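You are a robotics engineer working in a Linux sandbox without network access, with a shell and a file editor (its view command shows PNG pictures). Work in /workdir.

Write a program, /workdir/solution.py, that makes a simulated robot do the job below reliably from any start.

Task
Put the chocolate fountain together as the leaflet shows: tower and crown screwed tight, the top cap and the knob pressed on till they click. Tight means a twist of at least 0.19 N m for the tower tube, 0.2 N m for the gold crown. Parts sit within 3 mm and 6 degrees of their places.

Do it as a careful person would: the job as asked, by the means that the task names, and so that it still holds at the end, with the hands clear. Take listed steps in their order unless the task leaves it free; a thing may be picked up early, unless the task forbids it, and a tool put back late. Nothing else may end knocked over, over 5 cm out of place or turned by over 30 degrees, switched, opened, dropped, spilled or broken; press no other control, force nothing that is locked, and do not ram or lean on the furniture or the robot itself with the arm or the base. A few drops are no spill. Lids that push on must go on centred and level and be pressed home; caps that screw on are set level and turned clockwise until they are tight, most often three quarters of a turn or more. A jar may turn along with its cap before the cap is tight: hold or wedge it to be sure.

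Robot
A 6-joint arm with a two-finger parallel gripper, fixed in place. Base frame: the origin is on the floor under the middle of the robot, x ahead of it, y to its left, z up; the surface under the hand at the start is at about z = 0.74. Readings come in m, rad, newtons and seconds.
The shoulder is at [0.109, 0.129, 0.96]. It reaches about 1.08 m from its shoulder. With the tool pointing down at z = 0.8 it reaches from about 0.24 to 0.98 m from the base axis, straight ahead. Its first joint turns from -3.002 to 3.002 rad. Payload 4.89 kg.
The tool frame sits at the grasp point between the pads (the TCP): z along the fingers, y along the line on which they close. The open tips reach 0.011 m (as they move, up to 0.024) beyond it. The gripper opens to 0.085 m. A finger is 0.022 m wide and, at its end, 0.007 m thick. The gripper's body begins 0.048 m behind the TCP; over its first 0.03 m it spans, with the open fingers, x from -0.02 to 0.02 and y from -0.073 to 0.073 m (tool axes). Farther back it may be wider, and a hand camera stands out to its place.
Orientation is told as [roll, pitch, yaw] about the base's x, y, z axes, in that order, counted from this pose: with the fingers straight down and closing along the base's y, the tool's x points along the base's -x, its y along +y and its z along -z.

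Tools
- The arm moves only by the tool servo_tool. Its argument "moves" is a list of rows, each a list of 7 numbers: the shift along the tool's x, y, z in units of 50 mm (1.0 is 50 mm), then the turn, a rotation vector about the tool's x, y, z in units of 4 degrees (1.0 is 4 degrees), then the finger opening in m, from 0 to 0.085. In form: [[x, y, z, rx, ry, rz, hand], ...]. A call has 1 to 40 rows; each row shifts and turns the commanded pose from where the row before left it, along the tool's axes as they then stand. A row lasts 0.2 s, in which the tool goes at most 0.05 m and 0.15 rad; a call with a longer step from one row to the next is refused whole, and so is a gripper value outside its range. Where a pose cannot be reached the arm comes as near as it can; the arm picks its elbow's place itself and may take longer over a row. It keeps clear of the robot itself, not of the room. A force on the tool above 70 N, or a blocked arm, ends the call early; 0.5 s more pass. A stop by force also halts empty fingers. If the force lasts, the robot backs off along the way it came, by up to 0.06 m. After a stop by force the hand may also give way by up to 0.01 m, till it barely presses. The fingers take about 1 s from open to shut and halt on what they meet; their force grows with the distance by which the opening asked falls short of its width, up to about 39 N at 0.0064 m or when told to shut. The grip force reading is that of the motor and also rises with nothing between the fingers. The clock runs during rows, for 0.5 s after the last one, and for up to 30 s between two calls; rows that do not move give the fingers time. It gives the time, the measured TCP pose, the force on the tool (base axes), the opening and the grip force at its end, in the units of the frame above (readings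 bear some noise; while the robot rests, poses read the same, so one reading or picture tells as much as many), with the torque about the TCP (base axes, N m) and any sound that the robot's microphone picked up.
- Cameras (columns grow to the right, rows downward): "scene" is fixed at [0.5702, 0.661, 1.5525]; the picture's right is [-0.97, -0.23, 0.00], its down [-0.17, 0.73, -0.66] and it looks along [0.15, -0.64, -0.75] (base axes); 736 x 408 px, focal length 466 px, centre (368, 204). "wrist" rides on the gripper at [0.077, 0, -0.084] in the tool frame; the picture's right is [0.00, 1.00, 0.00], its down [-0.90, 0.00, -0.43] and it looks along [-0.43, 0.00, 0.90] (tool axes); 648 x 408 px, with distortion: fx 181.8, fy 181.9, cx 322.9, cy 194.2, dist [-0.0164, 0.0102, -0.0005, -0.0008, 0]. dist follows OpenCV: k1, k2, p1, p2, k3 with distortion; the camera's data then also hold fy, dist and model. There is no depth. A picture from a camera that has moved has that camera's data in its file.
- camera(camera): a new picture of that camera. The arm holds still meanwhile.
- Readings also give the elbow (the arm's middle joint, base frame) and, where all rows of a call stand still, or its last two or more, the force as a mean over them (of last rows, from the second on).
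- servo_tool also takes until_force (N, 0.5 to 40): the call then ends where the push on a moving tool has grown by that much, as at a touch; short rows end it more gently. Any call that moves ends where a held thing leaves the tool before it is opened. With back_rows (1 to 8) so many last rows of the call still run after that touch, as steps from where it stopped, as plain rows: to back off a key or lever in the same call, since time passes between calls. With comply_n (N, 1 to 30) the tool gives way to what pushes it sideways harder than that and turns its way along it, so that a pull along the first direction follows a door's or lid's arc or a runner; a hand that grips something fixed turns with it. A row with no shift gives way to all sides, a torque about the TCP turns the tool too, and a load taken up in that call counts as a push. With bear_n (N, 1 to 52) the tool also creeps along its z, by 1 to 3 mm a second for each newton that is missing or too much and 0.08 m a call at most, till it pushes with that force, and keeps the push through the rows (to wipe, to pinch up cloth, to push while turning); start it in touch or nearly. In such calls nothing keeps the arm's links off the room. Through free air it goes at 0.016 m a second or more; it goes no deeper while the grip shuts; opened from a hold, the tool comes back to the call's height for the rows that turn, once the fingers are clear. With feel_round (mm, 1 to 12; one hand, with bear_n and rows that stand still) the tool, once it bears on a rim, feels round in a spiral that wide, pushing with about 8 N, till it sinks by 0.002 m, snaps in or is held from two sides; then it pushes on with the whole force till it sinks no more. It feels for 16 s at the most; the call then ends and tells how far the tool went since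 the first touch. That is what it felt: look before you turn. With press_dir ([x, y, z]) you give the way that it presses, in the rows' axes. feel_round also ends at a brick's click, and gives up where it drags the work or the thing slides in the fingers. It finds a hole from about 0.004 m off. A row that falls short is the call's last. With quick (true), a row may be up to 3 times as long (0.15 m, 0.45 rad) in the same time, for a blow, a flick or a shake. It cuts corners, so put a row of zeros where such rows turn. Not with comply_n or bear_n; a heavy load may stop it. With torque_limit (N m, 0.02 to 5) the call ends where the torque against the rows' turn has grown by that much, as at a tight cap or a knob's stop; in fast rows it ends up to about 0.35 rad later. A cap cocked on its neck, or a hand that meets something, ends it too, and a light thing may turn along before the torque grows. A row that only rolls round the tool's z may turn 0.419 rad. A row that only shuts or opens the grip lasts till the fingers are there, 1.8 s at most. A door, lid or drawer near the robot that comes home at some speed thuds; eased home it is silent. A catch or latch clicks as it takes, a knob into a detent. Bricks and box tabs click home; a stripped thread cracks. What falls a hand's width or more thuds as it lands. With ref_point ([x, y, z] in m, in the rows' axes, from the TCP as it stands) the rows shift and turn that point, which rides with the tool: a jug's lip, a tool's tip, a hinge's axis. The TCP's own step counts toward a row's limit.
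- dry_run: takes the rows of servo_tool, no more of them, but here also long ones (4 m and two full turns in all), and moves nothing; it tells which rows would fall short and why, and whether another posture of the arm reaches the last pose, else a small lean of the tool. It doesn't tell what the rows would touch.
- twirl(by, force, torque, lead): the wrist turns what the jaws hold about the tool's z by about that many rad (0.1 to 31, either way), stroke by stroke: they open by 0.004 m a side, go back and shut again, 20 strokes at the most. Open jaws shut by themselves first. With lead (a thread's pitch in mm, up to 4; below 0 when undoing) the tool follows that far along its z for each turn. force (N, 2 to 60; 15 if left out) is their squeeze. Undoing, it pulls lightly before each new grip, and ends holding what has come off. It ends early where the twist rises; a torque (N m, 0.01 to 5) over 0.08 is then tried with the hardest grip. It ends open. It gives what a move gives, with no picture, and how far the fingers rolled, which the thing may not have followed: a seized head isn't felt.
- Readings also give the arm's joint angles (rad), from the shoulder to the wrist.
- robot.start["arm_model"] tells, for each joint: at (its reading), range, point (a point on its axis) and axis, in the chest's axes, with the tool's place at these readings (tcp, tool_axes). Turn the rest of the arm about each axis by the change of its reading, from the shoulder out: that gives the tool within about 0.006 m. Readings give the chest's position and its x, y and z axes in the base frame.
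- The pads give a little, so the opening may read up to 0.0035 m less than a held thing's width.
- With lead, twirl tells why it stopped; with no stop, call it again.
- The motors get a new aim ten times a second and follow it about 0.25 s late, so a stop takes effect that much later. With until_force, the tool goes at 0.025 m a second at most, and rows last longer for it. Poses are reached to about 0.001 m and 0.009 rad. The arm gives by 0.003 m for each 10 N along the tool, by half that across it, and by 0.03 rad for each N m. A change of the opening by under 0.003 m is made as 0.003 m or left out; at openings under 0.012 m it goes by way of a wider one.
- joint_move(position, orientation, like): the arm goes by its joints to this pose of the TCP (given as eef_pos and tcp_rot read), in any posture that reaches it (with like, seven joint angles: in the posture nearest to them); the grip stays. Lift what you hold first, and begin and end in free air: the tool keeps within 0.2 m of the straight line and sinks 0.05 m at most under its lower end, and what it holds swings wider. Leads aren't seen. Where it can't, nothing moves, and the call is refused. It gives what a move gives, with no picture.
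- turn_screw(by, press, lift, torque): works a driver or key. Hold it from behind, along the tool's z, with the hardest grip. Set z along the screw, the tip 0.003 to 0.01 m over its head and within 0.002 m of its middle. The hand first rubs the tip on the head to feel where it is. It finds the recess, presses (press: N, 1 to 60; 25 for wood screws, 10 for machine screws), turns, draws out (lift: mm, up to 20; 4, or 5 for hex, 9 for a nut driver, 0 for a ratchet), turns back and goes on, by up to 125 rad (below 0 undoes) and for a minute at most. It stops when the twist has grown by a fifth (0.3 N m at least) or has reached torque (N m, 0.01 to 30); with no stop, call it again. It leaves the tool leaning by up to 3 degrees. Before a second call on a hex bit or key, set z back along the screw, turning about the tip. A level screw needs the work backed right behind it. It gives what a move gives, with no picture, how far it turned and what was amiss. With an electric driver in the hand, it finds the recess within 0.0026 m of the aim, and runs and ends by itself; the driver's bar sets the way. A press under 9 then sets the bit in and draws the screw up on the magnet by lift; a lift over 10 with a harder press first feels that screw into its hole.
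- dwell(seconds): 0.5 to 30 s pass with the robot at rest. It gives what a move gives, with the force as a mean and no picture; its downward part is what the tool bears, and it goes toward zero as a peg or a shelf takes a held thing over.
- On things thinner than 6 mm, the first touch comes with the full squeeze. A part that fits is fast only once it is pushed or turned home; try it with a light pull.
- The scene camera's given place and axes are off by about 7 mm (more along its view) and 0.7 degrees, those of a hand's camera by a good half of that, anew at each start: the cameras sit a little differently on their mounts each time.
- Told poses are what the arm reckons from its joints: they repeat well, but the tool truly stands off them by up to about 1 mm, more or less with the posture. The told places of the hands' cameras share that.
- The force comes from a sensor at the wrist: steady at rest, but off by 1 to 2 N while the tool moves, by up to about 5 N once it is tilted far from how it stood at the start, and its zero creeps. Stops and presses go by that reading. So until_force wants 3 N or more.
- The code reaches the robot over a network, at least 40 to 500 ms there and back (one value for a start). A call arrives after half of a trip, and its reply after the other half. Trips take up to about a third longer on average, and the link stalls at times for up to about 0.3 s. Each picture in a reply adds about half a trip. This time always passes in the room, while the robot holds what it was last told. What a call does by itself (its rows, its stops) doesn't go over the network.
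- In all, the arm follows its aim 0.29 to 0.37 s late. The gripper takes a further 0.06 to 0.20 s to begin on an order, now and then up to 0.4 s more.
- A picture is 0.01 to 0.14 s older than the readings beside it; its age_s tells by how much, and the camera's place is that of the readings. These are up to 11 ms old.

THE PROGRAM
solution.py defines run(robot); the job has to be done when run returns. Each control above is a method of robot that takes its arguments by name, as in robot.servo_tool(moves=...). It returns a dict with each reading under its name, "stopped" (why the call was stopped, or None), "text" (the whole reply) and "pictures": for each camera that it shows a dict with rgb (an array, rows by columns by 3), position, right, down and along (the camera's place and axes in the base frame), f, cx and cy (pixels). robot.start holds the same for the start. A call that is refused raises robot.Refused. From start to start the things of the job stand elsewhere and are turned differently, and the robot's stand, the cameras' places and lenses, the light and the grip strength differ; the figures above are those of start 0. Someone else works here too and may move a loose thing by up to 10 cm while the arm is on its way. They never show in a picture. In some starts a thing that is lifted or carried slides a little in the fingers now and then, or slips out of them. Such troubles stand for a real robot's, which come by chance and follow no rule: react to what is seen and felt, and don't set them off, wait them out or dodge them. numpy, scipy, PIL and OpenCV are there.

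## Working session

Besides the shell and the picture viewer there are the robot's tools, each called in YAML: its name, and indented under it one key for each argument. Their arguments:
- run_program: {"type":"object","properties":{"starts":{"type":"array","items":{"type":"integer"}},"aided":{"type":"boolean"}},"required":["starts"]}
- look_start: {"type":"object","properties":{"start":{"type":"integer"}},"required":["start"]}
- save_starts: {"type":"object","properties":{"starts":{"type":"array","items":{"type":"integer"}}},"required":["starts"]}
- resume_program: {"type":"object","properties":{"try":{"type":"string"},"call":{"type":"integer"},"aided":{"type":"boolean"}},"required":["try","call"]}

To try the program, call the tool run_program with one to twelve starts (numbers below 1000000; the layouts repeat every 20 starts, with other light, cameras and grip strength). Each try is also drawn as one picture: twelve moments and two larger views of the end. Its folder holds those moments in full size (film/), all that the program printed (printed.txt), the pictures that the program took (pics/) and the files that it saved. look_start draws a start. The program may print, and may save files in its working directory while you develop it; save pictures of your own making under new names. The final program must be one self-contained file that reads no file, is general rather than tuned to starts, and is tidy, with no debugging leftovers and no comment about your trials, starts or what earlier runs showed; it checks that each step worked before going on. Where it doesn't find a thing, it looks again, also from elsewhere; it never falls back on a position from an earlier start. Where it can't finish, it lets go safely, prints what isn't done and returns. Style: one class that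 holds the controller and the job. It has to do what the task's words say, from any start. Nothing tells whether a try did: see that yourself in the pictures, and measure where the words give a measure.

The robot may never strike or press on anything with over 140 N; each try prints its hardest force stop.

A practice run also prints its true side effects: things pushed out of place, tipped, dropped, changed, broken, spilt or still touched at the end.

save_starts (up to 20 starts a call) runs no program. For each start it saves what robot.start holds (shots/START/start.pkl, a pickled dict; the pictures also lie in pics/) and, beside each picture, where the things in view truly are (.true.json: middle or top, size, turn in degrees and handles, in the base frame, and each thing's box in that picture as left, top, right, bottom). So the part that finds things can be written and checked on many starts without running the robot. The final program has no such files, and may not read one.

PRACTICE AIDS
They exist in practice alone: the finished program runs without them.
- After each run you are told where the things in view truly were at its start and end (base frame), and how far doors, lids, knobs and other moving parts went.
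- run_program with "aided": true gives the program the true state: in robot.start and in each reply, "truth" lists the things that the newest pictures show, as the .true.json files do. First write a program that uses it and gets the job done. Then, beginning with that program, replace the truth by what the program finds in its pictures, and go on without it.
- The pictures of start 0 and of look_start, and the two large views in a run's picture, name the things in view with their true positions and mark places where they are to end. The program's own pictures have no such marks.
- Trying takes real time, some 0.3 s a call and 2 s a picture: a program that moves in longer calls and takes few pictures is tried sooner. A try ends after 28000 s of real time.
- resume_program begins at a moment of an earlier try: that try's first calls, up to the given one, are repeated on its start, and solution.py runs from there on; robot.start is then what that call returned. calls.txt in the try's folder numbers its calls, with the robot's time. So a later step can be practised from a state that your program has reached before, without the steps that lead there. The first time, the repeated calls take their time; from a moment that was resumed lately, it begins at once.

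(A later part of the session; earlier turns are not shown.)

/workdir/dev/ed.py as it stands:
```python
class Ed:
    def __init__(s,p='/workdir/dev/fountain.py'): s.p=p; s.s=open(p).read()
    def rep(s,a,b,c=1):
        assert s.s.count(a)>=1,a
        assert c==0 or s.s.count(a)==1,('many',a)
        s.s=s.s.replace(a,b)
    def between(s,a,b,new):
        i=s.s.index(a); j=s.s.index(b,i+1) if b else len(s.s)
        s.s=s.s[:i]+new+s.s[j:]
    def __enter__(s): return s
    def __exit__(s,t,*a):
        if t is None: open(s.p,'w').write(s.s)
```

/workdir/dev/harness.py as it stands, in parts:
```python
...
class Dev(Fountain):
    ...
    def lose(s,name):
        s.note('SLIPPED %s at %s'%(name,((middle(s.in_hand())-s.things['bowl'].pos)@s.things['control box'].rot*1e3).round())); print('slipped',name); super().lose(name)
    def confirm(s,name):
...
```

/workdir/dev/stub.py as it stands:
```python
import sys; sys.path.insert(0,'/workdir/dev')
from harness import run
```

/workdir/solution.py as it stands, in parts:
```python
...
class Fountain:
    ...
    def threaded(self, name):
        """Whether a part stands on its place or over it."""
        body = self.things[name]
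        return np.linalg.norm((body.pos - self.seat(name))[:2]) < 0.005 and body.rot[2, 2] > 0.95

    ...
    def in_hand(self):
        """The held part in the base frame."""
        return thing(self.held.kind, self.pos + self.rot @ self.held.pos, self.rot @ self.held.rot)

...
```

View /workdir/runs/049_start211/film.png

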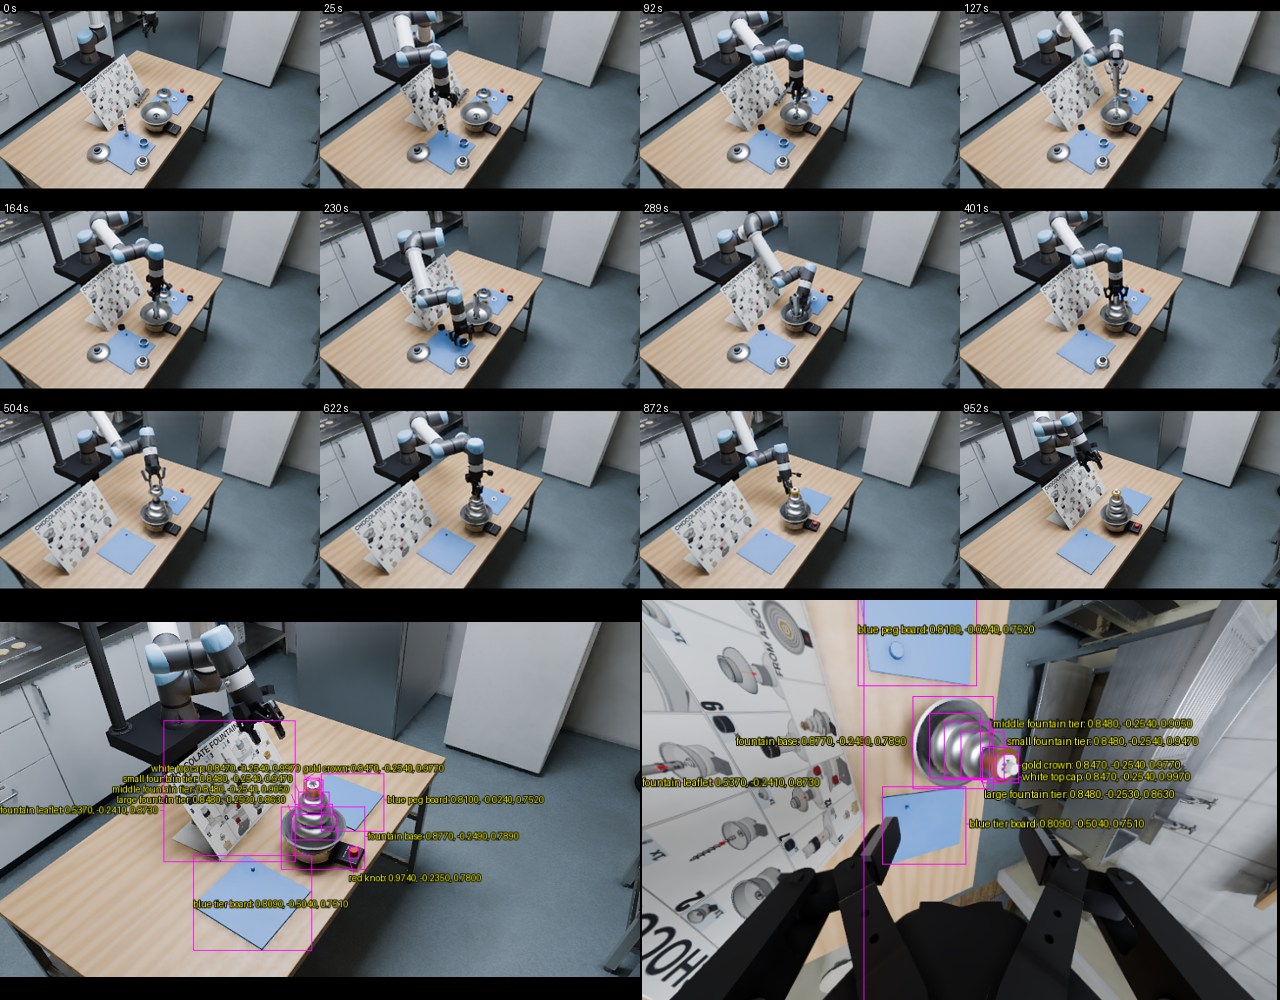

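```bash
cd /workdir; for d in runs/03[5-9]* runs/04[0-7]*; do if [ -f $d/log.txt ]; then s=$(grep -h "SLIPPED" $d/log.txt | cut -c6- | tr '\n' ';'); [ -n "$s" ] && echo "$(basename $d) $s $(tail -1 $d/printed.txt)"; fi; done; for p in 035 036 037 038 039 040 041 042 043 044 045 046 047; do echo -n "$p: "; for d in runs/${p}_*; do echo -n "$(tail -1 $d/printed.txt 2>/dev/null| awk '{print $2}') "; done; echo; done
```

```text
040_start102 SLIPPED middle tier at [  46. -256.   55.]; done 11 t 650.1
040_start104 SLIPPED large tier at [ 85. 348.  70.]; done 11 t 704.3
040_start105 SLIPPED guard at [-10.  97. 265.];SLIPPED crown at [ -28. -105.  227.]; done 8 t 733.1
040_start107 SLIPPED crown at [-28. -55. 265.]; done 8 t 580.3
040_start109 SLIPPED guard at [-29.  86. 250.]; done 11 t 685.2
045_start145 SLIPPED small tier at [-99. 306.  58.]; done 11 t 673.3
045_start147 SLIPPED large tier at [ 39. 324.  75.];SLIPPED small tier at [-82. 150.  92.];SLIPPED small tier at [-83. 147.  93.]; done 11 t 718.2
045_start150 SLIPPED small tier at [-16. 153. 167.]; done 11 t 648.1
046_start154 SLIPPED cap at [-14. -91. 294.]; done 11 t 712.5
046_start156 SLIPPED guard at [-34. 122. 288.]; done 11 t 871.1
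046_start157 SLIPPED guard at [ -26. -240.  168.];SLIPPED guard at [-29. 166.  48.]; done 2 t 1141.2
046_start158 SLIPPED tube at [ 138. -137.   62.]; done 11 t 640.0
046_start159 SLIPPED tube at [  59. -241.   95.]; done 11 t 780.9
046_start164 SLIPPED guard at [-17. 167. 264.];SLIPPED crown at [ -43. -103.  287.];SLIPPED cap at [  80. -134.   87.]; done 11 t 857.0
046_start166 SLIPPED auger at [ -0.   0. 181.]; done 11 t 1216.9
047_start166 SLIPPED small tier at [-100.  279.   53.]; done 11 t 740.5
047_start173 SLIPPED crown at [ -31. -173.   68.]; done 11 t 706.2
047_start174 SLIPPED crown at [ -54. -155.   55.];SLIPPED crown at [ -37. -140.  236.]; done 11 t 725.6
047_start178 SLIPPED cap at [  1. -63. 289.]; done 9 t 795.2
035: 0.9604 
036:  
037: 0.046 
038: SVD 
039: 11 
040: 11 11 11 11 11 8 11 8 11 11 11  
041: force: 
042:  
043: 3 4 4 8 2 5 1 4 
044: 11 9 1 11 8 11 5 11 1 11 
045: 11 11 11 11 11 11 11 11 11 11 11 11 
046: 11 11 11 11 11 2 11 11 11 11 11 11 
047: 11 11 11 11 11 11 11 11 11 9 11 11 
```

```bash
cd /workdir; PYTHONPATH=dev python3 - <<'E'
from ed import Ed
with Ed() as e:
    e.rep("""        body, self.held = self.in_hand(), None
        self.things[name] = body
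        if self.threaded(name):""","""        print(f'The {name} slipped out of the fingers.')
        body, self.held = self.in_hand(), None
        self.things[name] = body
        if self.threaded(name):""")
E
sed -i "s/; print('slipped',name); super().lose/; super().lose/" dev/harness.py; cp dev/stub.py solution.py; tail -12 runs/040_start105/log.txt | cut -c1-170; tail -8 runs/040_start107/log.txt | cut -c1-170
```

```text
 532 confirm 0.35 at 0, high 0.39 at 6
 540 CROWN v65 inspect S0.81 trust 1.93 err [-0.2  0.5  0. ] tilt 1.2/0
 544 standoff 0.75 of 0.81
 556 picked lean 0 w 0.0500 fall 0 c0.1 slack 0
 558 > carry crown p[0.4009, -0.6918, 0.9862] F[0.7, 0.3, -0.1] w0.004 ['heard: thud', 'stopped in row 7: the held thing left the tool; the commanded pose is now the meas
 558 SLIPPED crown at [ -28. -105.  227.]
 561 > carry crown p[0.401, -0.6917, 0.9863] F[0.4, 0.3, 0.1] w0.0851 ['mean force: [0.39, 0.48, -0.08]', 'heard: thud, thud']
 566 CROWN v68 inspect S0.37 trust 0.79 err [ 337.8 -523.1  693. ] tilt 71.8/81
 641 CROWN v87 inspect S0.20 trust 0.11 err [-170.3 -622.   679.1] tilt 82.0/81
 652 standoff -0.01 of 0.37
 652 NOT PICKED lean -90 w 0.0713 fall 0 c7.2 slack 0
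 662 CROWN v90 inspect S0.35 trust 0.19 err [ 337.9 -522.   692.4] tilt 73.9/81
 485 confirm 0.52 at 0, high 0.31 at 6
 491 CROWN v55 inspect S0.82 trust 1.95 err [ 0.2  0.8 -0.2] tilt 1.0/0
 494 standoff 0.74 of 0.82
 504 picked lean 7 w 0.0512 fall 0 c0.2 slack 0
 506 > carry crown p[0.3661, -0.6562, 1.025] F[-0.1, 0.4, 0.1] w0.0144 ['stopped in row 9: the held thing left the tool; the commanded pose is now the measured one']
 506 SLIPPED crown at [-28. -55. 265.]
 510 > carry crown p[0.366, -0.6561, 1.0251] F[-0.1, 0.4, 0.1] w0.0848 ['mean force: [-0.11, 0.31, -0.03]', 'heard: thud']
 514 CROWN v58 inspect S0.41 trust 0.24 err [-152.9 1432.   737. ] tilt 89.6/81
```

run_program:
  starts: [212,213,214,215,216,217,218,219,220,221,222,223]
  aided: true

```text
start 212: the program ran to its end; ended at 724 s after 346 calls; force stops 0; side effects: none; picture: runs/050_start212/film.png
truly, at the start (base frame, m): fountain base middle [0.743, -0.085, 0.789], turned -92.0 degrees; auger middle [0.849, 0.093, 0.837], turned -85.0 degrees; pierced guard ring middle [0.778, 0.088, 0.761], turned -85.0 degrees; large fountain tier middle [0.854, 0.3, 0.762], turned 107.0 degrees; black spacer middle [0.706, 0.121, 0.759], turned 87.0 degrees; middle fountain tier middle [0.838, -0.364, 0.765], turned -91.0 degrees; black spacer middle [0.67, -0.428, 0.755], turned 43.0 degrees; small fountain tier middle [0.708, 0.221, 0.765], turned -47.0 degrees; tower tube middle [0.852, -0.263, 0.834], turned -91.0 degrees; gold crown middle [0.916, -0.242, 0.758], turned -12.0 degrees; white top cap middle [0.731, -0.327, 0.761], turned -91.0 degrees; red knob middle [0.864, -0.452, 0.749], turned -1.0 degrees
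truly, at the end (base frame, m): fountain base middle [0.743, -0.085, 0.789], turned -92.0 degrees; large fountain tier middle [0.772, -0.085, 0.863], turned 75.0 degrees; middle fountain tier middle [0.773, -0.086, 0.905], turned -77.0 degrees; small fountain tier middle [0.772, -0.086, 0.947], turned -71.0 degrees; gold crown middle [0.773, -0.086, 0.977], turned 168.0 degrees; white top cap middle [0.773, -0.086, 0.997], turned -75.0 degrees; red knob middle [0.645, -0.083, 0.78], turned 35.0 degrees; blue tier board middle [0.784, 0.163, 0.751], turned -85.0 degrees
done 11 t 723.5

start 213: the program ran to its end; ended at 757 s after 351 calls; force stops 0; side effects: fo knob on the floor; picture: runs/050_start213/film.png
truly, at the start (base frame, m): fountain base middle [0.422, -0.693, 0.789], turned -137.0 degrees; auger middle [0.574, -0.629, 0.837], turned -135.0 degrees; pierced guard ring middle [0.539, -0.532, 0.761], turned 107.0 degrees; large fountain tier middle [0.716, -0.496, 0.763], turned -168.0 degrees; black spacer middle [0.451, -0.511, 0.759], turned 152.0 degrees; middle fountain tier middle [0.254, -0.968, 0.764], turned 172.0 degrees; black spacer middle [0.248, -0.722, 0.757], turned -111.0 degrees; small fountain tier middle [0.55, -0.375, 0.762], turned 135.0 degrees; tower tube middle [0.344, -0.858, 0.834], turned -135.0 degrees; gold crown middle [0.293, -0.807, 0.761], turned -135.0 degrees; white top cap middle [0.197, -0.826, 0.761], turned 48.0 degrees; red knob middle [0.125, -0.846, 0.757], turned 53.0 degrees; blue tier board middle [0.584, -0.533, 0.751], turned -135.0 degrees
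truly, at the end (base frame, m): fountain base middle [0.422, -0.693, 0.789], turned -137.0 degrees; large fountain tier middle [0.442, -0.714, 0.863], turned 168.0 degrees; middle fountain tier middle [0.442, -0.716, 0.905], turned -169.0 degrees; small fountain tier middle [0.442, -0.715, 0.947], turned 109.0 degrees; gold crown middle [0.442, -0.715, 0.977], turned 51.0 degrees; white top cap middle [0.442, -0.715, 0.997], turned 68.0 degrees; red knob middle [-0.664, -1.1, 0.009], turned 120.0 degrees; blue tier board middle [0.584, -0.533, 0.751], turned -135.0 degrees
The knob slipped out of the fingers.
Stopped: the knob was not found. Not put on: knob.
done 10 t 755.8

start 214: the program ran to its end; ended at 739 s after 375 calls; force stops 0; side effects: none; picture: runs/050_start214/film.png
truly, at the start (base frame, m): fountain base middle [0.491, -0.639, 0.789], turned -132.0 degrees; auger middle [0.676, -0.541, 0.837], turned -134.0 degrees; pierced guard ring middle [0.612, -0.505, 0.761], turned 35.0 degrees; large fountain tier middle [0.76, -0.454, 0.765], turned -56.0 degrees; black spacer middle [0.549, -0.393, 0.756], turned -115.0 degrees; middle fountain tier middle [0.288, -0.924, 0.763], turned -8.0 degrees; black spacer middle [0.291, -0.663, 0.756], turned -117.0 degrees; small fountain tier middle [0.679, -0.321, 0.765], turned 172.0 degrees; tower tube middle [0.24, -0.712, 0.765], turned 152.0 degrees; gold crown middle [0.37, -0.74, 0.761], turned -137.0 degrees; white top cap middle [0.331, -0.797, 0.761], turned -172.0 degrees; red knob middle [0.257, -0.806, 0.757], turned -50.0 degrees
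truly, at the end (base frame, m): fountain base middle [0.491, -0.639, 0.789], turned -132.0 degrees; large fountain tier middle [0.514, -0.659, 0.863], turned -85.0 degrees; middle fountain tier middle [0.514, -0.658, 0.905], turned 9.0 degrees; small fountain tier middle [0.513, -0.659, 0.947], turned 144.0 degrees; gold crown middle [0.514, -0.658, 0.977], turned 47.0 degrees; white top cap middle [0.514, -0.658, 0.997], turned -169.0 degrees; red knob middle [0.418, -0.573, 0.78], turned -29.0 degrees; blue peg board middle [0.333, -0.791, 0.752], turned -137.0 degrees
The tube slipped out of the fingers.
The tube slipped out of the fingers.
done 11 t 738.2

start 215: the program ran to its end; ended at 666 s after 333 calls; force stops 0; side effects: none; picture: runs/050_start215/film.png
truly, at the start (base frame, m): fountain base middle [0.46, -0.656, 0.789], turned -134.0 degrees; auger middle [0.631, -0.592, 0.837], turned -130.0 degrees; pierced guard ring middle [0.576, -0.545, 0.761], turned -130.0 degrees; large fountain tier middle [0.696, -0.496, 0.765], turned -130.0 degrees; black spacer middle [0.51, -0.447, 0.758], turned 58.0 degrees; middle fountain tier middle [0.256, -0.955, 0.763], turned 118.0 degrees; black spacer middle [0.302, -0.702, 0.759], turned 7.0 degrees; small fountain tier middle [0.58, -0.359, 0.764], turned 100.0 degrees; tower tube middle [0.421, -0.857, 0.765], turned -116.0 degrees; gold crown middle [0.328, -0.772, 0.761], turned -135.0 degrees; white top cap middle [0.144, -0.837, 0.754], turned -123.0 degrees; red knob middle [0.342, -0.872, 0.757], turned -81.0 degrees; blue tier board middle [0.634, -0.496, 0.751], turned -130.0 degrees
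truly, at the end (base frame, m): fountain base middle [0.46, -0.656, 0.789], turned -134.0 degrees; large fountain tier middle [0.482, -0.677, 0.863], turned -152.0 degrees; middle fountain tier middle [0.482, -0.677, 0.905], turned 141.0 degrees; small fountain tier middle [0.482, -0.677, 0.947], turned 78.0 degrees; gold crown middle [0.481, -0.677, 0.977], turned 55.0 degrees; white top cap middle [0.481, -0.677, 0.997], turned -100.0 degrees; red knob middle [0.39, -0.588, 0.78], turned -73.0 degrees; blue peg board middle [0.293, -0.824, 0.752], turned -135.0 degrees; blue tier board middle [0.634, -0.496, 0.751], turned -130.0 degrees
done 11 t 665.6

start 216: the program ran to its end; ended at 735 s after 327 calls; force stops 0; side effects: none; picture: runs/050_start216/film.png
truly, at the start (base frame, m): fountain base middle [0.742, -0.24, 0.789], turned -90.0 degrees; auger middle [0.85, -0.089, 0.837], turned -90.0 degrees; pierced guard ring middle [0.715, -0.07, 0.761], turned 20.0 degrees; large fountain tier middle [0.838, 0.026, 0.765], turned -90.0 degrees; black spacer middle [0.921, -0.105, 0.756], turned 150.0 degrees; middle fountain tier middle [0.845, -0.579, 0.765], turned 108.0 degrees; black spacer middle [0.667, -0.446, 0.756], turned 59.0 degrees; small fountain tier middle [0.665, 0.029, 0.764], turned 66.0 degrees; tower tube middle [0.699, -0.386, 0.764], turned 109.0 degrees; gold crown middle [0.778, -0.414, 0.761], turned -90.0 degrees; white top cap middle [0.726, -0.502, 0.761], turned -82.0 degrees; red knob middle [0.749, -0.53, 0.757], turned 158.0 degrees
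truly, at the end (base frame, m): fountain base middle [0.742, -0.24, 0.789], turned -90.0 degrees; large fountain tier middle [0.773, -0.24, 0.863], turned -114.0 degrees; middle fountain tier middle [0.773, -0.24, 0.905], turned 137.0 degrees; small fountain tier middle [0.772, -0.24, 0.947], turned 49.0 degrees; gold crown middle [0.772, -0.24, 0.977], turned 90.0 degrees; white top cap middle [0.772, -0.24, 0.997], turned -67.0 degrees; red knob middle [0.644, -0.24, 0.78], turned -172.0 degrees; blue peg board middle [0.79, -0.476, 0.752], turned -90.0 degrees
done 11 t 734.5

start 217: the program ran to its end; ended at 746 s after 374 calls; force stops 0; side effects: none; picture: runs/050_start217/film.png
truly, at the start (base frame, m): fountain base middle [0.433, -0.57, 0.789], turned -136.0 degrees; auger middle [0.6, -0.512, 0.837], turned -140.0 degrees; pierced guard ring middle [0.554, -0.457, 0.761], turned -140.0 degrees; large fountain tier middle [0.681, -0.429, 0.765], turned -140.0 degrees; black spacer middle [0.522, -0.395, 0.759], turned -140.0 degrees; middle fountain tier middle [0.208, -0.823, 0.764], turned 134.0 degrees; black spacer middle [0.206, -0.694, 0.759], turned 19.0 degrees; small fountain tier middle [0.614, -0.248, 0.762], turned 50.0 degrees; tower tube middle [0.422, -0.758, 0.764], turned -82.0 degrees; gold crown middle [0.328, -0.701, 0.761], turned -135.0 degrees; white top cap middle [0.354, -0.8, 0.761], turned -47.0 degrees; red knob middle [0.26, -0.894, 0.749], turned 129.0 degrees
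truly, at the end (base frame, m): fountain base middle [0.433, -0.57, 0.789], turned -136.0 degrees; large fountain tier middle [0.455, -0.591, 0.863], turned -166.0 degrees; middle fountain tier middle [0.454, -0.591, 0.905], turned 154.0 degrees; small fountain tier middle [0.454, -0.591, 0.947], turned 17.0 degrees; gold crown middle [0.454, -0.591, 0.977], turned 49.0 degrees; white top cap middle [0.454, -0.591, 0.997], turned -26.0 degrees; red knob middle [0.365, -0.5, 0.78], turned 176.0 degrees; blue tier board middle [0.619, -0.418, 0.751], turned -140.0 degrees
done 11 t 745.6

start 218: the program ran to its end; ended at 637 s after 354 calls; force stops 0; side effects: none; picture: runs/050_start218/film.png
truly, at the start (base frame, m): fountain base middle [0.401, -0.535, 0.789], turned -134.0 degrees; auger middle [0.595, -0.476, 0.837], turned -137.0 degrees; pierced guard ring middle [0.546, -0.423, 0.761], turned -137.0 degrees; large fountain tier middle [0.671, -0.388, 0.765], turned -137.0 degrees; black spacer middle [0.511, -0.323, 0.759], turned -121.0 degrees; middle fountain tier middle [0.247, -0.831, 0.764], turned 46.0 degrees; black spacer middle [0.245, -0.618, 0.759], turned -135.0 degrees; small fountain tier middle [0.6, -0.282, 0.765], turned 137.0 degrees; tower tube middle [0.426, -0.749, 0.76], turned -15.0 degrees; gold crown middle [0.293, -0.666, 0.761], turned -135.0 degrees; white top cap middle [0.166, -0.755, 0.761], turned 136.0 degrees; red knob middle [0.127, -0.703, 0.757], turned 154.0 degrees
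truly, at the end (base frame, m): fountain base middle [0.401, -0.535, 0.789], turned -134.0 degrees; auger middle [0.422, -0.556, 0.891], turned -133.0 degrees; pierced guard ring middle [0.423, -0.556, 0.815], turned -152.0 degrees; large fountain tier middle [0.423, -0.556, 0.863], turned -167.0 degrees; middle fountain tier middle [0.422, -0.556, 0.905], turned 61.0 degrees; small fountain tier middle [0.422, -0.556, 0.947], turned 108.0 degrees; gold crown middle [0.422, -0.556, 0.977], turned 54.0 degrees; white top cap middle [0.422, -0.556, 0.997], turned 159.0 degrees; red knob middle [0.33, -0.466, 0.78], turned 177.0 degrees; blue peg board middle [0.258, -0.718, 0.752], turned -135.0 degrees
done 11 t 637.1

start 219: the program ran to its end; ended at 614 s after 340 calls; force stops 0; side effects: none; picture: runs/050_start219/film.png
truly, at the start (base frame, m): fountain base middle [0.52, -0.646, 0.789], turned -133.0 degrees; auger middle [0.692, -0.59, 0.837], turned -134.0 degrees; pierced guard ring middle [0.64, -0.54, 0.761], turned -134.0 degrees; large fountain tier middle [0.805, -0.473, 0.765], turned 122.0 degrees; black spacer middle [0.555, -0.454, 0.756], turned 154.0 degrees; middle fountain tier middle [0.354, -0.909, 0.765], turned 22.0 degrees; black spacer middle [0.36, -0.697, 0.759], turned 59.0 degrees; small fountain tier middle [0.661, -0.346, 0.763], turned 80.0 degrees; tower tube middle [0.504, -0.833, 0.764], turned -32.0 degrees; gold crown middle [0.399, -0.773, 0.761], turned -135.0 degrees; white top cap middle [0.306, -0.799, 0.761], turned -45.0 degrees; red knob middle [0.252, -0.81, 0.757], turned -48.0 degrees
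truly, at the end (base frame, m): fountain base middle [0.52, -0.646, 0.789], turned -133.0 degrees; large fountain tier middle [0.542, -0.666, 0.863], turned 99.0 degrees; middle fountain tier middle [0.542, -0.666, 0.905], turned 36.0 degrees; small fountain tier middle [0.542, -0.667, 0.947], turned 57.0 degrees; gold crown middle [0.542, -0.666, 0.977], turned 30.0 degrees; white top cap middle [0.542, -0.666, 0.997], turned -30.0 degrees; red knob middle [0.449, -0.578, 0.78], turned -9.0 degrees; blue peg board middle [0.364, -0.826, 0.752], turned -135.0 degrees
done 11 t 614.1

start 220: the program ran to its end; ended at 672 s after 335 calls; force stops 0; side effects: none; picture: runs/050_start220/film.png
truly, at the start (base frame, m): fountain base middle [0.774, -0.048, 0.789], turned -90.0 degrees; auger middle [0.85, 0.145, 0.837], turned -86.0 degrees; pierced guard ring middle [0.778, 0.14, 0.761], turned -86.0 degrees; large fountain tier middle [0.852, 0.307, 0.764], turned -27.0 degrees; black spacer middle [0.704, 0.125, 0.759], turned -111.0 degrees; middle fountain tier middle [0.853, -0.378, 0.764], turned 61.0 degrees; black spacer middle [0.689, -0.178, 0.757], turned 92.0 degrees; small fountain tier middle [0.711, 0.251, 0.765], turned -86.0 degrees; tower tube middle [0.902, -0.195, 0.765], turned 56.0 degrees; gold crown middle [0.778, -0.214, 0.761], turned -90.0 degrees; white top cap middle [0.743, -0.334, 0.761], turned -4.0 degrees; red knob middle [0.716, -0.403, 0.749], turned -166.0 degrees; blue peg board middle [0.79, -0.276, 0.752], turned -90.0 degrees
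truly, at the end (base frame, m): fountain base middle [0.774, -0.048, 0.789], turned -90.0 degrees; large fountain tier middle [0.803, -0.048, 0.863], turned -59.0 degrees; middle fountain tier middle [0.803, -0.048, 0.905], turned 81.0 degrees; small fountain tier middle [0.803, -0.048, 0.947], turned -111.0 degrees; gold crown middle [0.803, -0.048, 0.977], turned 96.0 degrees; white top cap middle [0.803, -0.048, 0.997], turned 18.0 degrees; red knob middle [0.675, -0.048, 0.78], turned -131.0 degrees; blue tier board middle [0.785, 0.216, 0.751], turned -86.0 degrees; fountain leaflet middle [1.086, -0.033, 0.873], turned -92.0 degrees
done 11 t 671.3

start 221: the program ran to its end; ended at 581 s after 334 calls; force stops 0; side effects: none; picture: runs/050_start221/film.png
truly, at the start (base frame, m): fountain base middle [0.37, -0.643, 0.789], turned -131.0 degrees; auger middle [0.55, -0.589, 0.837], turned -139.0 degrees; pierced guard ring middle [0.506, -0.547, 0.761], turned -68.0 degrees; large fountain tier middle [0.726, -0.502, 0.762], turned -55.0 degrees; black spacer middle [0.578, -0.437, 0.759], turned -70.0 degrees; middle fountain tier middle [0.228, -0.887, 0.765], turned -135.0 degrees; black spacer middle [0.212, -0.688, 0.758], turned 49.0 degrees; small fountain tier middle [0.551, -0.334, 0.762], turned -167.0 degrees; tower tube middle [0.308, -0.823, 0.834], turned -135.0 degrees; gold crown middle [0.258, -0.772, 0.761], turned -135.0 degrees; white top cap middle [0.167, -0.819, 0.761], turned 149.0 degrees; red knob middle [0.09, -0.863, 0.749], turned 136.0 degrees
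truly, at the end (base frame, m): fountain base middle [0.37, -0.643, 0.789], turned -131.0 degrees; large fountain tier middle [0.393, -0.663, 0.863], turned -83.0 degrees; middle fountain tier middle [0.392, -0.663, 0.905], turned -125.0 degrees; small fountain tier middle [0.392, -0.663, 0.947], turned 164.0 degrees; gold crown middle [0.392, -0.663, 0.977], turned 49.0 degrees; white top cap middle [0.392, -0.663, 0.997], turned 168.0 degrees; red knob middle [0.295, -0.579, 0.78], turned -167.0 degrees; blue tier board middle [0.568, -0.495, 0.751], turned -139.0 degrees
done 11 t 580.7

start 222: the program ran to its end; ended at 758 s after 361 calls; force stops 0; side effects: none; picture: runs/050_start222/film.png
truly, at the start (base frame, m): fountain base middle [0.75, -0.256, 0.789], turned -87.0 degrees; auger middle [0.86, -0.055, 0.837], turned -77.0 degrees; pierced guard ring middle [0.79, -0.072, 0.761], turned -77.0 degrees; large fountain tier middle [0.839, 0.102, 0.764], turned 29.0 degrees; black spacer middle [0.686, -0.063, 0.759], turned -160.0 degrees; middle fountain tier middle [0.843, -0.507, 0.765], turned -91.0 degrees; black spacer middle [0.682, -0.406, 0.758], turned 177.0 degrees; small fountain tier middle [0.685, 0.064, 0.765], turned 151.0 degrees; tower tube middle [0.899, -0.378, 0.765], turned 89.0 degrees; gold crown middle [0.785, -0.404, 0.761], turned -91.0 degrees; white top cap middle [0.736, -0.47, 0.761], turned -91.0 degrees; red knob middle [0.744, -0.598, 0.749], turned -179.0 degrees; blue tier board middle [0.785, 0.004, 0.751], turned -77.0 degrees
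truly, at the end (base frame, m): fountain base middle [0.75, -0.256, 0.789], turned -87.0 degrees; large fountain tier middle [0.779, -0.255, 0.863], turned -13.0 degrees; middle fountain tier middle [0.78, -0.255, 0.905], turned -74.0 degrees; small fountain tier middle [0.78, -0.255, 0.947], turned 123.0 degrees; gold crown middle [0.78, -0.254, 0.977], turned 91.0 degrees; white top cap middle [0.78, -0.254, 0.997], turned -72.0 degrees; red knob middle [0.652, -0.262, 0.78], turned -153.0 degrees; blue peg board middle [0.796, -0.466, 0.752], turned -91.0 degrees; blue tier board middle [0.785, 0.004, 0.751], turned -77.0 degrees
The middle tier slipped out of the fingers.
done 11 t 757.4

start 223: the program ran to its end; ended at 612 s after 343 calls; force stops 0; side effects: none; picture: runs/050_start223/film.png
truly, at the start (base frame, m): fountain base middle [0.722, -0.205, 0.789], turned -95.0 degrees; auger middle [0.792, -0.031, 0.837], turned -83.0 degrees; pierced guard ring middle [0.721, -0.04, 0.761], turned -83.0 degrees; large fountain tier middle [0.788, 0.098, 0.765], turned 109.0 degrees; black spacer middle [0.859, -0.05, 0.756], turned 14.0 degrees; middle fountain tier middle [0.788, -0.466, 0.765], turned -90.0 degrees; black spacer middle [0.859, -0.365, 0.757], turned 170.0 degrees; small fountain tier middle [0.631, 0.067, 0.765], turned 152.0 degrees; tower tube middle [0.8, -0.364, 0.834], turned -90.0 degrees; gold crown middle [0.728, -0.364, 0.761], turned -90.0 degrees; white top cap middle [0.657, -0.439, 0.761], turned -78.0 degrees; red knob middle [0.75, -0.554, 0.749], turned -56.0 degrees
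truly, at the end (base frame, m): fountain base middle [0.722, -0.205, 0.789], turned -95.0 degrees; large fountain tier middle [0.752, -0.208, 0.863], turned 81.0 degrees; middle fountain tier middle [0.752, -0.208, 0.905], turned -74.0 degrees; small fountain tier middle [0.751, -0.207, 0.947], turned 131.0 degrees; gold crown middle [0.751, -0.207, 0.977], turned 98.0 degrees; white top cap middle [0.751, -0.207, 0.997], turned -59.0 degrees; red knob middle [0.624, -0.196, 0.78], turned -30.0 degrees; blue tier board middle [0.724, 0.036, 0.751], turned -83.0 degrees; fountain leaflet middle [1.005, -0.251, 0.873], turned -87.0 degrees
done 11 t 612.0
```

```bash
cd /workdir; cat solution.py; grep -n "KNOB\|knob" runs/050_start213/log.txt | cut -c1-220 | head -20; tail -22 runs/050_start213/log.txt | cut -c1-200; python3 dev/scan.py 050 | head -90
```

```text
import sys; sys.path.insert(0,'/workdir/dev')
from harness import run
2:  42 SURVEY table 0.7401 mount [ 5.5  0.3  4.8  1.2 -0.2 -0.5] auger 0.51 err [-0.4  0.3 -0.3] tilt 0.1/0; tube 0.37 err [-0.1 -0.1 -0. ] tilt 0.1/0; guard 0.64 err [ 0.2  0.4 -0.2] tilt 0.8/0; large tier 0.51 err [ 0.
69: 652 KNOB v67 inspect S0.76 trust 1.99 err [ 0.2 -0.4  0.1] tilt 1.5/0
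72: 669 > carry knob p[0.2127, -0.7812, 0.8758] F[0.2, 0.1, -0.1] w0.0 ['heard: thud', 'stopped in row 6: the held thing left the tool; the commanded pose is now the measured one']
73: 669 SLIPPED knob at [-105. -214.  114.]
75: 686 KNOB v72 inspect S0.01 trust 0.00 err [874.1 314.6 742.4] tilt 0.0/0
 493 standoff 0.77 of 0.84
 502 picked lean 0 w 0.0516 fall 0 c0.2 slack 0
 506 kept 0.48 err [-0.8 -0.5  0.3] tilt 0.5/1 slid 0.48 x0.00 err [-0.8 -0.5  0.3] tilt 0.5/1
 506 bowl 0.75 n 160 moved [-0.1  0.2  0.3]
 596 twists [0.24 0.27 0.3 ]
 599 screwed True by 4.5
 601 confirm 0.61 at -1, high 0.24 at 4
 608 CAP v60 inspect S0.66 trust 1.72 err [-0.6  0.3 -0.4] tilt 0.3/0
 612 standoff 0.62 of 0.66
 623 picked lean 0 w 0.0159 fall 0 c0.2 slack 0
 628 kept 0.46 err [-0.4  0.1 -0.2] tilt 0.3/0 slid 0.46 x0.00 err [-0.4  0.1 -0.2] tilt 0.3/0
 628 bowl 0.69 n 169 moved [0.2 0.1 0.2]
 633 > carry cap p[0.4411, -0.7153, 1.0214] F[0.0, -0.4, 1.1] w0.0159 ['heard: snap', 'stopped in row 8: the force on the tool changed by as much as was asked; the commanded pose now lies on the ro']
 638 confirm 0.68 at 0, high 0.43 at 4
 646 pin 0.66 [ 0.4 -0.3 -1.5]
 652 KNOB v67 inspect S0.76 trust 1.99 err [ 0.2 -0.4  0.1] tilt 1.5/0
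 658 standoff 0.66 of 0.76
 667 picked lean -7 w 0.0267 fall 0 c0.6 slack 0
 669 > carry knob p[0.2127, -0.7812, 0.8758] F[0.2, 0.1, -0.1] w0.0 ['heard: thud', 'stopped in row 6: the held thing left the tool; the commanded pose is now the measured one']
 669 SLIPPED knob at [-105. -214.  114.]
 681 pin 0.58 [-0.4 -0.5 -0.9]
 686 KNOB v72 inspect S0.01 trust 0.00 err [874.1 314.6 742.4] tilt 0.0/0
== 050_start212
  80 AUGER v15 inspect S0.57 trust 2.03 err [0.6 2.  0. ] tilt 0.2/0
 116 TUBE v20 inspect S0.69 trust 1.16 err [0.5 2.1 0.2] tilt 0.2/0
 322 kept 0.66 err [-0.6  1.9  0.4] tilt 0.5/1 slid 0.66 x0.00 err [-0.6  1.9  0.4] tilt 0.5/1 large tier
 361 kept 0.52 err [0.3 1.8 1.5] tilt 1.3/0 slid 0.52 x0.00 err [0.3 1.8 1.5] tilt 1.3/0 lower spacer
 688 KNOB v69 inspect S0.80 trust 2.11 err [ 0.5  1.6 -0.1] tilt 0.8/0
== 050_start213
 669 > carry knob p[0.2127, -0.7812, 0.8758] F[0.2, 0.1, -0.1] w0.0 ['heard: thud', 'stopped in row 6: the held thing left the tool; the commanded pose is now the measure
 669 SLIPPED knob at [-105. -214.  114.]
== 050_start214
 129 > carry tube p[0.2899, -0.7056, 0.8997] F[-1.7, -1.4, -0.6] w0.0 ['stopped in row 5: the held thing left the tool; the commanded pose is now the measured one']
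 129 SLIPPED tube at [-124. -180.  147.]
 168 > pick tube p[0.1868, -0.7497, 0.8213] F[-1.6, -1.0, -0.6] w0.0 ['stopped in row 4: the held thing left the tool; the commanded pose is now the measured one']
 168 SLIPPED tube at [-118. -255.   73.]
 642 screwed True by 3.7 crown
 719 knob short 6.1 poke [0. 0.]
 723 knob short 4.8 poke [1.6 0. ]
 724 knob short -1.4 poke [1.6 0. ]
== 050_start215
 112 TUBE v20 inspect S0.49 trust 1.63 err [1.7 0.6 0.2] tilt 95.9/96
 222 screwed True by 6.7 tube
 578 screwed True by 3.8 crown
 649 kept 0.60 err [ 0.4 -0.5  2. ] tilt 1.1/1 slid 0.60 x0.00 err [ 0.4 -0.5  2. ] tilt 1.1/1 knob
== 050_start216
 676 kept 0.29 err [ 0.2 -0.3 -0.6] tilt 1.0/2 slid 0.35 x1.00 err [ 0.4 -0.7  0.3] tilt 0.6/2 cap
== 050_start217
 606 screwed True by 3.4 crown
 633 kept 0.32 err [-0.5 -0.   0.4] tilt 0.2/1 slid 0.42 x0.97 err [-0.9 -2.8 -2.2] tilt 6.4/1 cap
 656 NOT PUT ON
 675 > pick cap p[0.4533, -0.5927, 1.0424] F[-0.7, -0.6, -0.6] w0.016 ['heard: pop']
 730 knob short 6.0 poke [0. 0.]
 733 knob short 4.9 poke [1.6 0. ]
 735 knob short -1.2 poke [1.6 0. ]
== 050_start218
 110 TUBE v20 inspect S0.52 trust 1.74 err [ 0.4 -0.4 -1.7] tilt 91.7/92
== 050_start219
 353 kept 0.54 err [ 1.8 -0.6  3. ] tilt 1.3/2 slid 0.54 x0.00 err [ 1.8 -0.6  3. ] tilt 1.3/2 middle tier
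 362 middle tier short 3.2 poke [0. 0.]
 363 middle tier short 3.0 poke [0. 0.]
 579 pin 0.43 [ 0.5 -1.7 -1. ]
 600 knob short 4.3 poke [0. 0.]
== 050_start220
== 050_start221
  98 TUBE v20 inspect S0.60 trust 1.61 err [ 1.9 -2.7 -0.7] tilt 2.3/0
 200 screwed True by 6.6 tube
== 050_start222
 127 standoff 0.01 of 0.53 tube
 127 NOT PICKED lean -98 w 0.0607 fall 43 c10.8 slack 0
 410 lower spacer short 9.9 poke [0. 0.]
 436 > carry middle tier p[0.8231, -0.4236, 0.9078] F[-0.8, -1.0, -0.2] w0.0063 ['stopped in row 6: the held thing left the tool; the commanded pose is now the measured o
 436 SLIPPED middle tier at [  37. -171.  136.]
 462 kept 0.69 err [ 0.1 -1.3  1.8] tilt 0.7/0 slid 0.69 x0.00 err [ 0.1 -1.3  1.8] tilt 0.7/0 middle tier
 746 knob short 5.4 poke [0. 0.]
== 050_start223
 204 screwed True by 6.9 tube
 212 GUARD v25 inspect S0.82 trust 1.82 err [-0.2  1.7  0. ] tilt 0.2/0
 271 kept 0.67 err [0.2 1.8 0.2] tilt 0.7/1 slid 0.67 x0.00 err [0.2 1.8 0.2] tilt 0.7/1 large tier
 524 screwed True by 3.9 crown
 549 kept 0.50 err [1.1 1.7 0.1] tilt 0.6/1 slid 0.50 x0.00 err [1.1 1.7 0.1] tilt 0.6/1 cap
 594 knob short 7.7 poke [0. 0.]
 597 knob short 8.0 poke [1.6 0. ]
 600 knob short 8.0 poke [0.8 1.4]
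 603 knob short 0.2 poke [-0.8  1.4]
```

```bash
cd /workdir; cat dev/drops.py; python3 dev/drops.py 043 | cut -c1-150; python3 dev/drops.py 044 | cut -c1-150
```

```text
import sys,glob,re
for d in sorted(sum((glob.glob('/workdir/runs/'+p+'*') for p in sys.argv[1:]),[])):
    print('==',d.split('/')[-1]); cur=''
    for l in open(d+'/log.txt'):
        t=l[5:].strip()
        if t.startswith('DROP'): cur+=re.sub(r"[.']",'',re.sub(r'\s+',' ',t[5:])).replace('[ ','[')+' '
        elif t.startswith('RESULT'):
            if cur or 'FAIL' in t: print(' ',cur+t.split(' ok ')[-1] if ' ok ' in t else cur+t[7:])
            cur=''
        elif 'inspect' in t and cur: cur+='i' if float(t.split('trust ')[1].split()[0])>=1 else '.'
        elif t.startswith(('NOT','PARK','TRAVEL','FOLLOW','TOW')): cur+={'NOT PI':'n','NOT PU':'U','NOT CO':'C'}.get(t[:6],t[0])
        elif t.startswith('picked') and cur: cur+='p'
        elif 'Traceback' in l or 'leant' in l: print(l[:200])
== 043_start120
  auger at [5 9 191] -> [[18 -31 93] t75] ipCiCiCiCi151
  tube at [79 -141 146] -> [[93 -143 25] t96] ip153
  guard at [-24 157 183] -> [[-37 116 12] t180] .ip89
  large tier at [-1 116 305] -> [[23 236 27] t171] .ilarge tier FAIL the large tier is out of reach
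== 043_start121
  auger at [33 53 221] -> [[52 93 88] t0] .....ipCi285
  tube at [24 -130 230] -> [[32 -145 93] t0] ipTF.in.....ip505
  guard at [-26 6 300] -> [[-33 30 80] t15] ip78
  large tier at [-5 163 274] -> [[13 173 22] t5] ip70
  lower spacer at [-47 -56 252] -> [[-19 -240 27] t90, [-134 288 18] t0] ..iFTFTFn.iFTFn..iFTFnininininlower spacer FAIL the lower spacer would not go
== 043_start122
  auger at [7 9 191] -> [[23 -31 93] t74] .ip122
  n.iptube at [171 -139 167] -> [[188 -132 19] t92] ip176
  guard at [36 102 202] -> [[58 81 12] t0] ip88
  large tier at [74 256 164] -> [[85 300 24] t0] .ip79
  lower spacer at [-8 37 287] -> [[-108 -145 17] t22, [-14 64 84] t129] .i.ininininin.ininlower spacer FAIL the lower spacer would not go on
== 043_start123
  auger at [16 56 215] -> [[-28 -9 94] t76] ....inip190
  tube at [49 -142 183] -> [[60 -153 94] t0] ip135
  guard at [-50 168 170] -> [[-45 164 21] t0] ip71
  large tier at [37 238 144] -> [[26 268 25] t0] ip65
  lower spacer at [90 130 132] -> [[87 125 11] t0] ip68
  middle tier at [-10 -36 289] -> [[-114 -159 23] t6] .ip68
  upper spacer at [0 -1 266] -> [[-1 0 193] t0] ...ip103
  small tier at [-82 189 177] -> [[-96 210 25] t0] ip62
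  crown at [1 -1 306] -> [[28 -1062 -716] t81] .crown FAIL the crown was not found
== 043_start124
  auger at [18 32 201] -> [[6 -28 93] t76] .ip169
  tube at [65 -44 385] -> [[165 -158 19] t92] ...ip208
  guard at [-0 -0 268] -> [[-394 -115 -728] t0] .......n.......n.......nin.......guard FAIL the guard was not found
== 043_start125
  auger at [7 8 192] -> [[24 39 151] t0] ...inip210
  tube at [4 -85 303] -> [[18 -214 28] t92] .ip147
  guard at [-22 169 231] -> [[0 199 21] t0] ip70
  large tier at [61 278 147] -> [[62 322 25] t0] .ip64
  lower spacer at [-99 122 112] -> [[-121 -136 16] t17, [66 90 21] t90] ..ip101
  middle tier at [5 -64 300] -> [[7 -128 26] t163] .inimiddle tier FAIL the middle tier is out of reach
== 043_start126
  auger at [49 155 159] -> [[122 81 15] t93] .ipPip186
  tube at [-7 2 353] -> [[-376 -301 -721] t92] .......n..in.......n.i............n.......nintube FAIL the tube would not go on
== 043_start127
  auger at [53 157 179] -> [[148 132 12] t90] .ipCi153
  tube at [1 -186 123] -> [[19 -182 45] t76] ip177
  guard at [-9 130 197] -> [[-7 143 21] t0] ip86
  large tier at [8 13 277] -> [[40 76 115] t170] ...ininin......CiC.....353
  lower spacer at [-87 93 180] -> [[-125 -133 16] t15, [-66 108 21] t90] ipC.......nin.ininininlower spacer FAIL the lower spacer would not go on
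== 044_start128
  guard at [0 170 218] -> [[51 109 13] t180] ..ip85
  lower spacer at [-12 41 273] -> [[-67 -153 19] t0, [-81 220 19] t0] .ip102
  crown at [9 -147 207] -> [[-18 -236 31] t81] .inip153
  cap at [-8 -186 81] -> [[-45 -225 21] t0] .ip57
  knob at [-39 -143 159] -> [[7 -222 17] t180] .ipPip125
== 044_start129
  n.iptube at [-2 -0 340] -> [[182 166 20] t92] ...ip256
  crown at [-27 -140 98] -> [[-32 -166 21] t0] ip141
  cap at [-93 -95 280] -> [[-33 -92 13] t180] .ininininininincap FAIL the cap would not go on
== 044_start130
  tube at [-7 -40 356] -> [[-61 11 105] t71] .......tube FAIL the tube was not found
== 044_start132
  auger at [0 -0 181] -> [[-34 -47 103] t76] .....inip249
  upper spacer at [-42 128 105] -> [[-53 155 20] t0] ip63
  crown at [1 0 267] -> [[-49 -435 25] t81] .ipcrown at [-16 -314 79] -> [[-27 -426 14] t0] .ip222
  cap at [50 -128 279] -> [[132 -53 15] t120] .ipPip104
  knob at [38 -218 156] -> [[-30 -289 18] t180] .ipPip141
== 044_start133
  guard at [-30 99 284] -> [[-86 230 21] t180] ....ip125
  lower spacer at [-36 129 116] -> [[-124 -148 17] t20, [-95 196 19] t180] .ip72
  middle tier at [32 -154 295] -> [[27 -173 39] t15] ip78
  crown at [-17 -144 156] -> [[-28 -94 27] t135] ....p.crown FAIL the crown was not found
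== 044_start134
  tube at [-169 -222 74] -> [[-167 -216 25] t96] ip142
  guard at [-20 165 224] -> [[-9 150 17] t13] ip77
  lower spacer at [-124 188 72] -> [[-163 -151 15] t15, [-187 288 10] t180] .ip68
  crown at [-47 -168 224] -> [[-43 -171 20] t0] ip135
  cap at [-10 -72 291] -> [[-169 -177 13] t120] ..ipPip134
  knob at [-97 -245 90] -> [[-95 -281 16] t0] inip93
== 044_start135
  niptube at [128 -173 132] -> [[97 -188 20] t92] ip163
  n.ip55
  lower spacer at [-81 -110 109] -> [[-104 -66 11] t180, [-138 186 18] t20] .ip76
  middle tier at [2 -15 274] -> [[33 -259 25] t180] iC...imiddle tier FAIL the middle tier is out of reach
== 044_start136
  auger at [74 132 186] -> [[78 151 97] t0] ip94
  tube at [-73 -146 174] -> [[-97 -163 24] t85] ip143
  guard at [-53 160 280] -> [[-46 156 21] t0] ip81
  small tier at [-53 144 267] -> [[-50 143 25] t0] ip67
  crown at [10 -101 286] -> [[6 -130 20] t19] ip146
  cap at [-14 -97 296] -> [[-39 -102 14] t120] .ipPip118
  knob at [-64 -242 213] -> [[-53 -256 17] t0] ipknob at [-92 -200 203] -> [[-102 -52 9] t0] .ip145
== 044_start137
  tube at [5 -9 354] -> [[98 70 83] t152] .....TTT..tube FAIL the tube was not found
== 044_start138
  guard at [-60 120 130] -> [[-68 75 12] t0] .ip90
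  small tier at [-33 191 88] -> [[-39 225 24] t0] ip64
  crown at [-5 -147 217] -> [[-5 -146 20] t0] ip134
  cap at [-11 -139 226] -> [[-10 -138 20] t0] ip66
  knob at [-112 -215 106] -> [[-109 -250 16] t0] inip88
```

```bash
cd /workdir; sed -n '/CAP v60/,$p' runs/050_start217/log.txt | cut -c1-200; sed -n '/KNOB/,$p' runs/050_start223/log.txt | cut -c1-200; grep -h "^ *[0-9]* pin" runs/04[5-7]*/log.txt runs/050*/log.txt | awk '{print $3,$4,$5,$6,$7}' | tr '\n' ';'
```

```text
 615 CAP v60 inspect S0.67 trust 1.77 err [0.  0.3 0.8] tilt 1.3/0
 619 standoff 0.65 of 0.67
 628 picked lean 0 w 0.0160 fall 0 c0.2 slack 0
 633 kept 0.32 err [-0.5 -0.   0.4] tilt 0.2/1 slid 0.42 x0.97 err [-0.9 -2.8 -2.2] tilt 6.4/1
 633 bowl 0.74 n 170 moved [-0.1  0.3  0.1]
 650 > carry cap p[0.4538, -0.5937, 1.0183] F[-2.7, -1.7, 16.9] w0.0157 ['heard: snap']
 656 NOT PUT ON
 661 CAP v64 inspect S0.66 trust 1.73 err [-0.1 -0.3  0.2] tilt 1.7/0
 664 standoff 0.62 of 0.66
 675 > pick cap p[0.4533, -0.5927, 1.0424] F[-0.7, -0.6, -0.6] w0.016 ['heard: pop']
 675 picked lean 7 w 0.0160 fall 0 c0.2 slack 0
 676 kept 0.51 err [-0.2  0.2 -0.4] tilt 0.8/1 slid 0.51 x0.00 err [-0.2  0.2 -0.4] tilt 0.8/1
 676 bowl 0.87 n 157 moved [0.3 0.4 0.3]
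 684 > carry cap p[0.4527, -0.592, 1.0228] F[-0.6, -0.3, 1.0] w0.016 ['heard: snap', 'stopped in row 7: the force on the tool changed by as much as was asked; the commanded pose now lies on the ro']
 689 confirm 0.70 at 1, high 0.41 at 4
 696 pin 0.51 [ 0.6 -1.6 -1. ]
 701 KNOB v71 inspect S0.77 trust 2.02 err [-0.1  0.5  0.5] tilt 0.4/0
 707 standoff 0.72 of 0.77
 719 picked lean -15 w 0.0264 fall 0 c1.0 slack 0
 726 kept 0.55 err [0.  0.2 0.3] tilt 1.7/3 slid 0.55 x0.00 err [0.  0.2 0.3] tilt 1.7/3
 726 bowl 0.61 n 91 moved [0.4 0.2 0.1]
 730 knob short 6.0 poke [0. 0.]
 733 knob short 4.9 poke [1.6 0. ]
 735 knob short -1.2 poke [1.6 0. ]
 737 > carry knob p[0.3642, -0.4964, 0.8026] F[-1.1, 3.2, 1.9] w0.0264 ['heard: snap', 'stopped in row 6: the force on the tool changed by as much as was asked; the commanded pose now lies on the ro']
 743 confirm 0.75 at 0, high 0.45 at 4
 569 KNOB v67 inspect S0.81 trust 2.14 err [0.4 1.4 0.4] tilt 0.8/0
 575 standoff 0.65 of 0.81
 586 picked lean -7 w 0.0267 fall 0 c0.8 slack 0
 591 kept 0.50 err [0.2 1.2 1. ] tilt 0.4/1 slid 0.50 x0.00 err [0.2 1.2 1. ] tilt 0.4/1
 591 bowl 0.61 n 63 moved [-0.5  0.1  0.2]
 594 knob short 7.7 poke [0. 0.]
 597 knob short 8.0 poke [1.6 0. ]
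 600 knob short 8.0 poke [0.8 1.4]
 603 knob short 0.2 poke [-0.8  1.4]
 605 > carry knob p[0.6231, -0.1944, 0.8026] F[-0.7, -0.6, 0.9] w0.0264 ['heard: snap', 'stopped in row 6: the force on the tool changed by as much as was asked; the commanded pose now lies on the ro'
 609 confirm 0.75 at -1, high 0.54 at 4
0.58 [ 0.7 -0.4 -1.4];0.37 [ 0.2 -1.1 -1.1];0.56 [-0. 0.4 -1.3] ;0.42 [ 0.5 -0.3 -1.;0.58 [-0.1 -0.4 -2.6] ;0.55 [ 0. 0.9 -1.8];0.56 [-0.2 -1.3 -1.4] ;0.53 [-0.3 1.2 -2. ];0.69 [ 0.2 0.6 -1.5];0.62 [-0. 0.2 -1.2] ;0.48 [ 0.3 -0. -1.5];0.67 [-0. 0.5 -2.5] ;0.57 [ 0.1 -0.7 -1.1];0.38 [ 0.2 -0.6 -2.2];0.54 [ 0.5 -1.4 -1.6];0.67 [ 0.6 -0.1 -1.8];0.56 [ 0. -0.2 -1.2];0.51 [-0.1 0.3 -0.7] ;0.60 [ 0.9 1. -1.9];0.59 [ 0.2 -1.1 -1.1];0.16 [ 1.8 -5.4 -1.2];-0.03 [ 4.1 3.1 -1.2];0.46 [-0.1 -2. -1. ];0.61 [ 0.3 1. -1.7];0.65 [-0.3 0.2 -2.9] ;0.63 [ 0.4 -1.1 -1.9];0.56 [ 0.2 0.6 -2.1];0.50 [ 0.3 -3. -0.5];0.63 [ 0.3 -0.7 -1.6];0.67 [ 0.4 -0.8 -2.1];0.44 [ 0.1 0.9 -1.;0.46 [ 0.3 -0.2 -1.2];0.56 [-0.1 0.2 -1.5] ;0.53 [ 0.5 0.5 -1.7];0.54 [-0.2 -0.5 -1.7] ;0.46 [ 0.3 -0.8 -1.1];0.65 [-0.1 1.4 -1.3] ;0.66 [ 0.4 -0.3 -1.5];0.58 [-0.4 -0.5 -0.9] ;0.45 [ 0.7 -1.5 -0.8];0.47 [ 0.4 -0. -2.3];0.63 [ 0.2 -0.1 -1.8];0.51 [ 0.6 -1.6 -1.;0.59 [ 0.1 1. -1.6];0.43 [ 0.5 -1.7 -1.;0.56 [-0.1 -1.4 -1.5] ;0.53 [ 0.3 1.4 -1.3];0.63 [-0. -0.8 -2.2] ;0.46 [-0.7 1. -1.5] ;
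```

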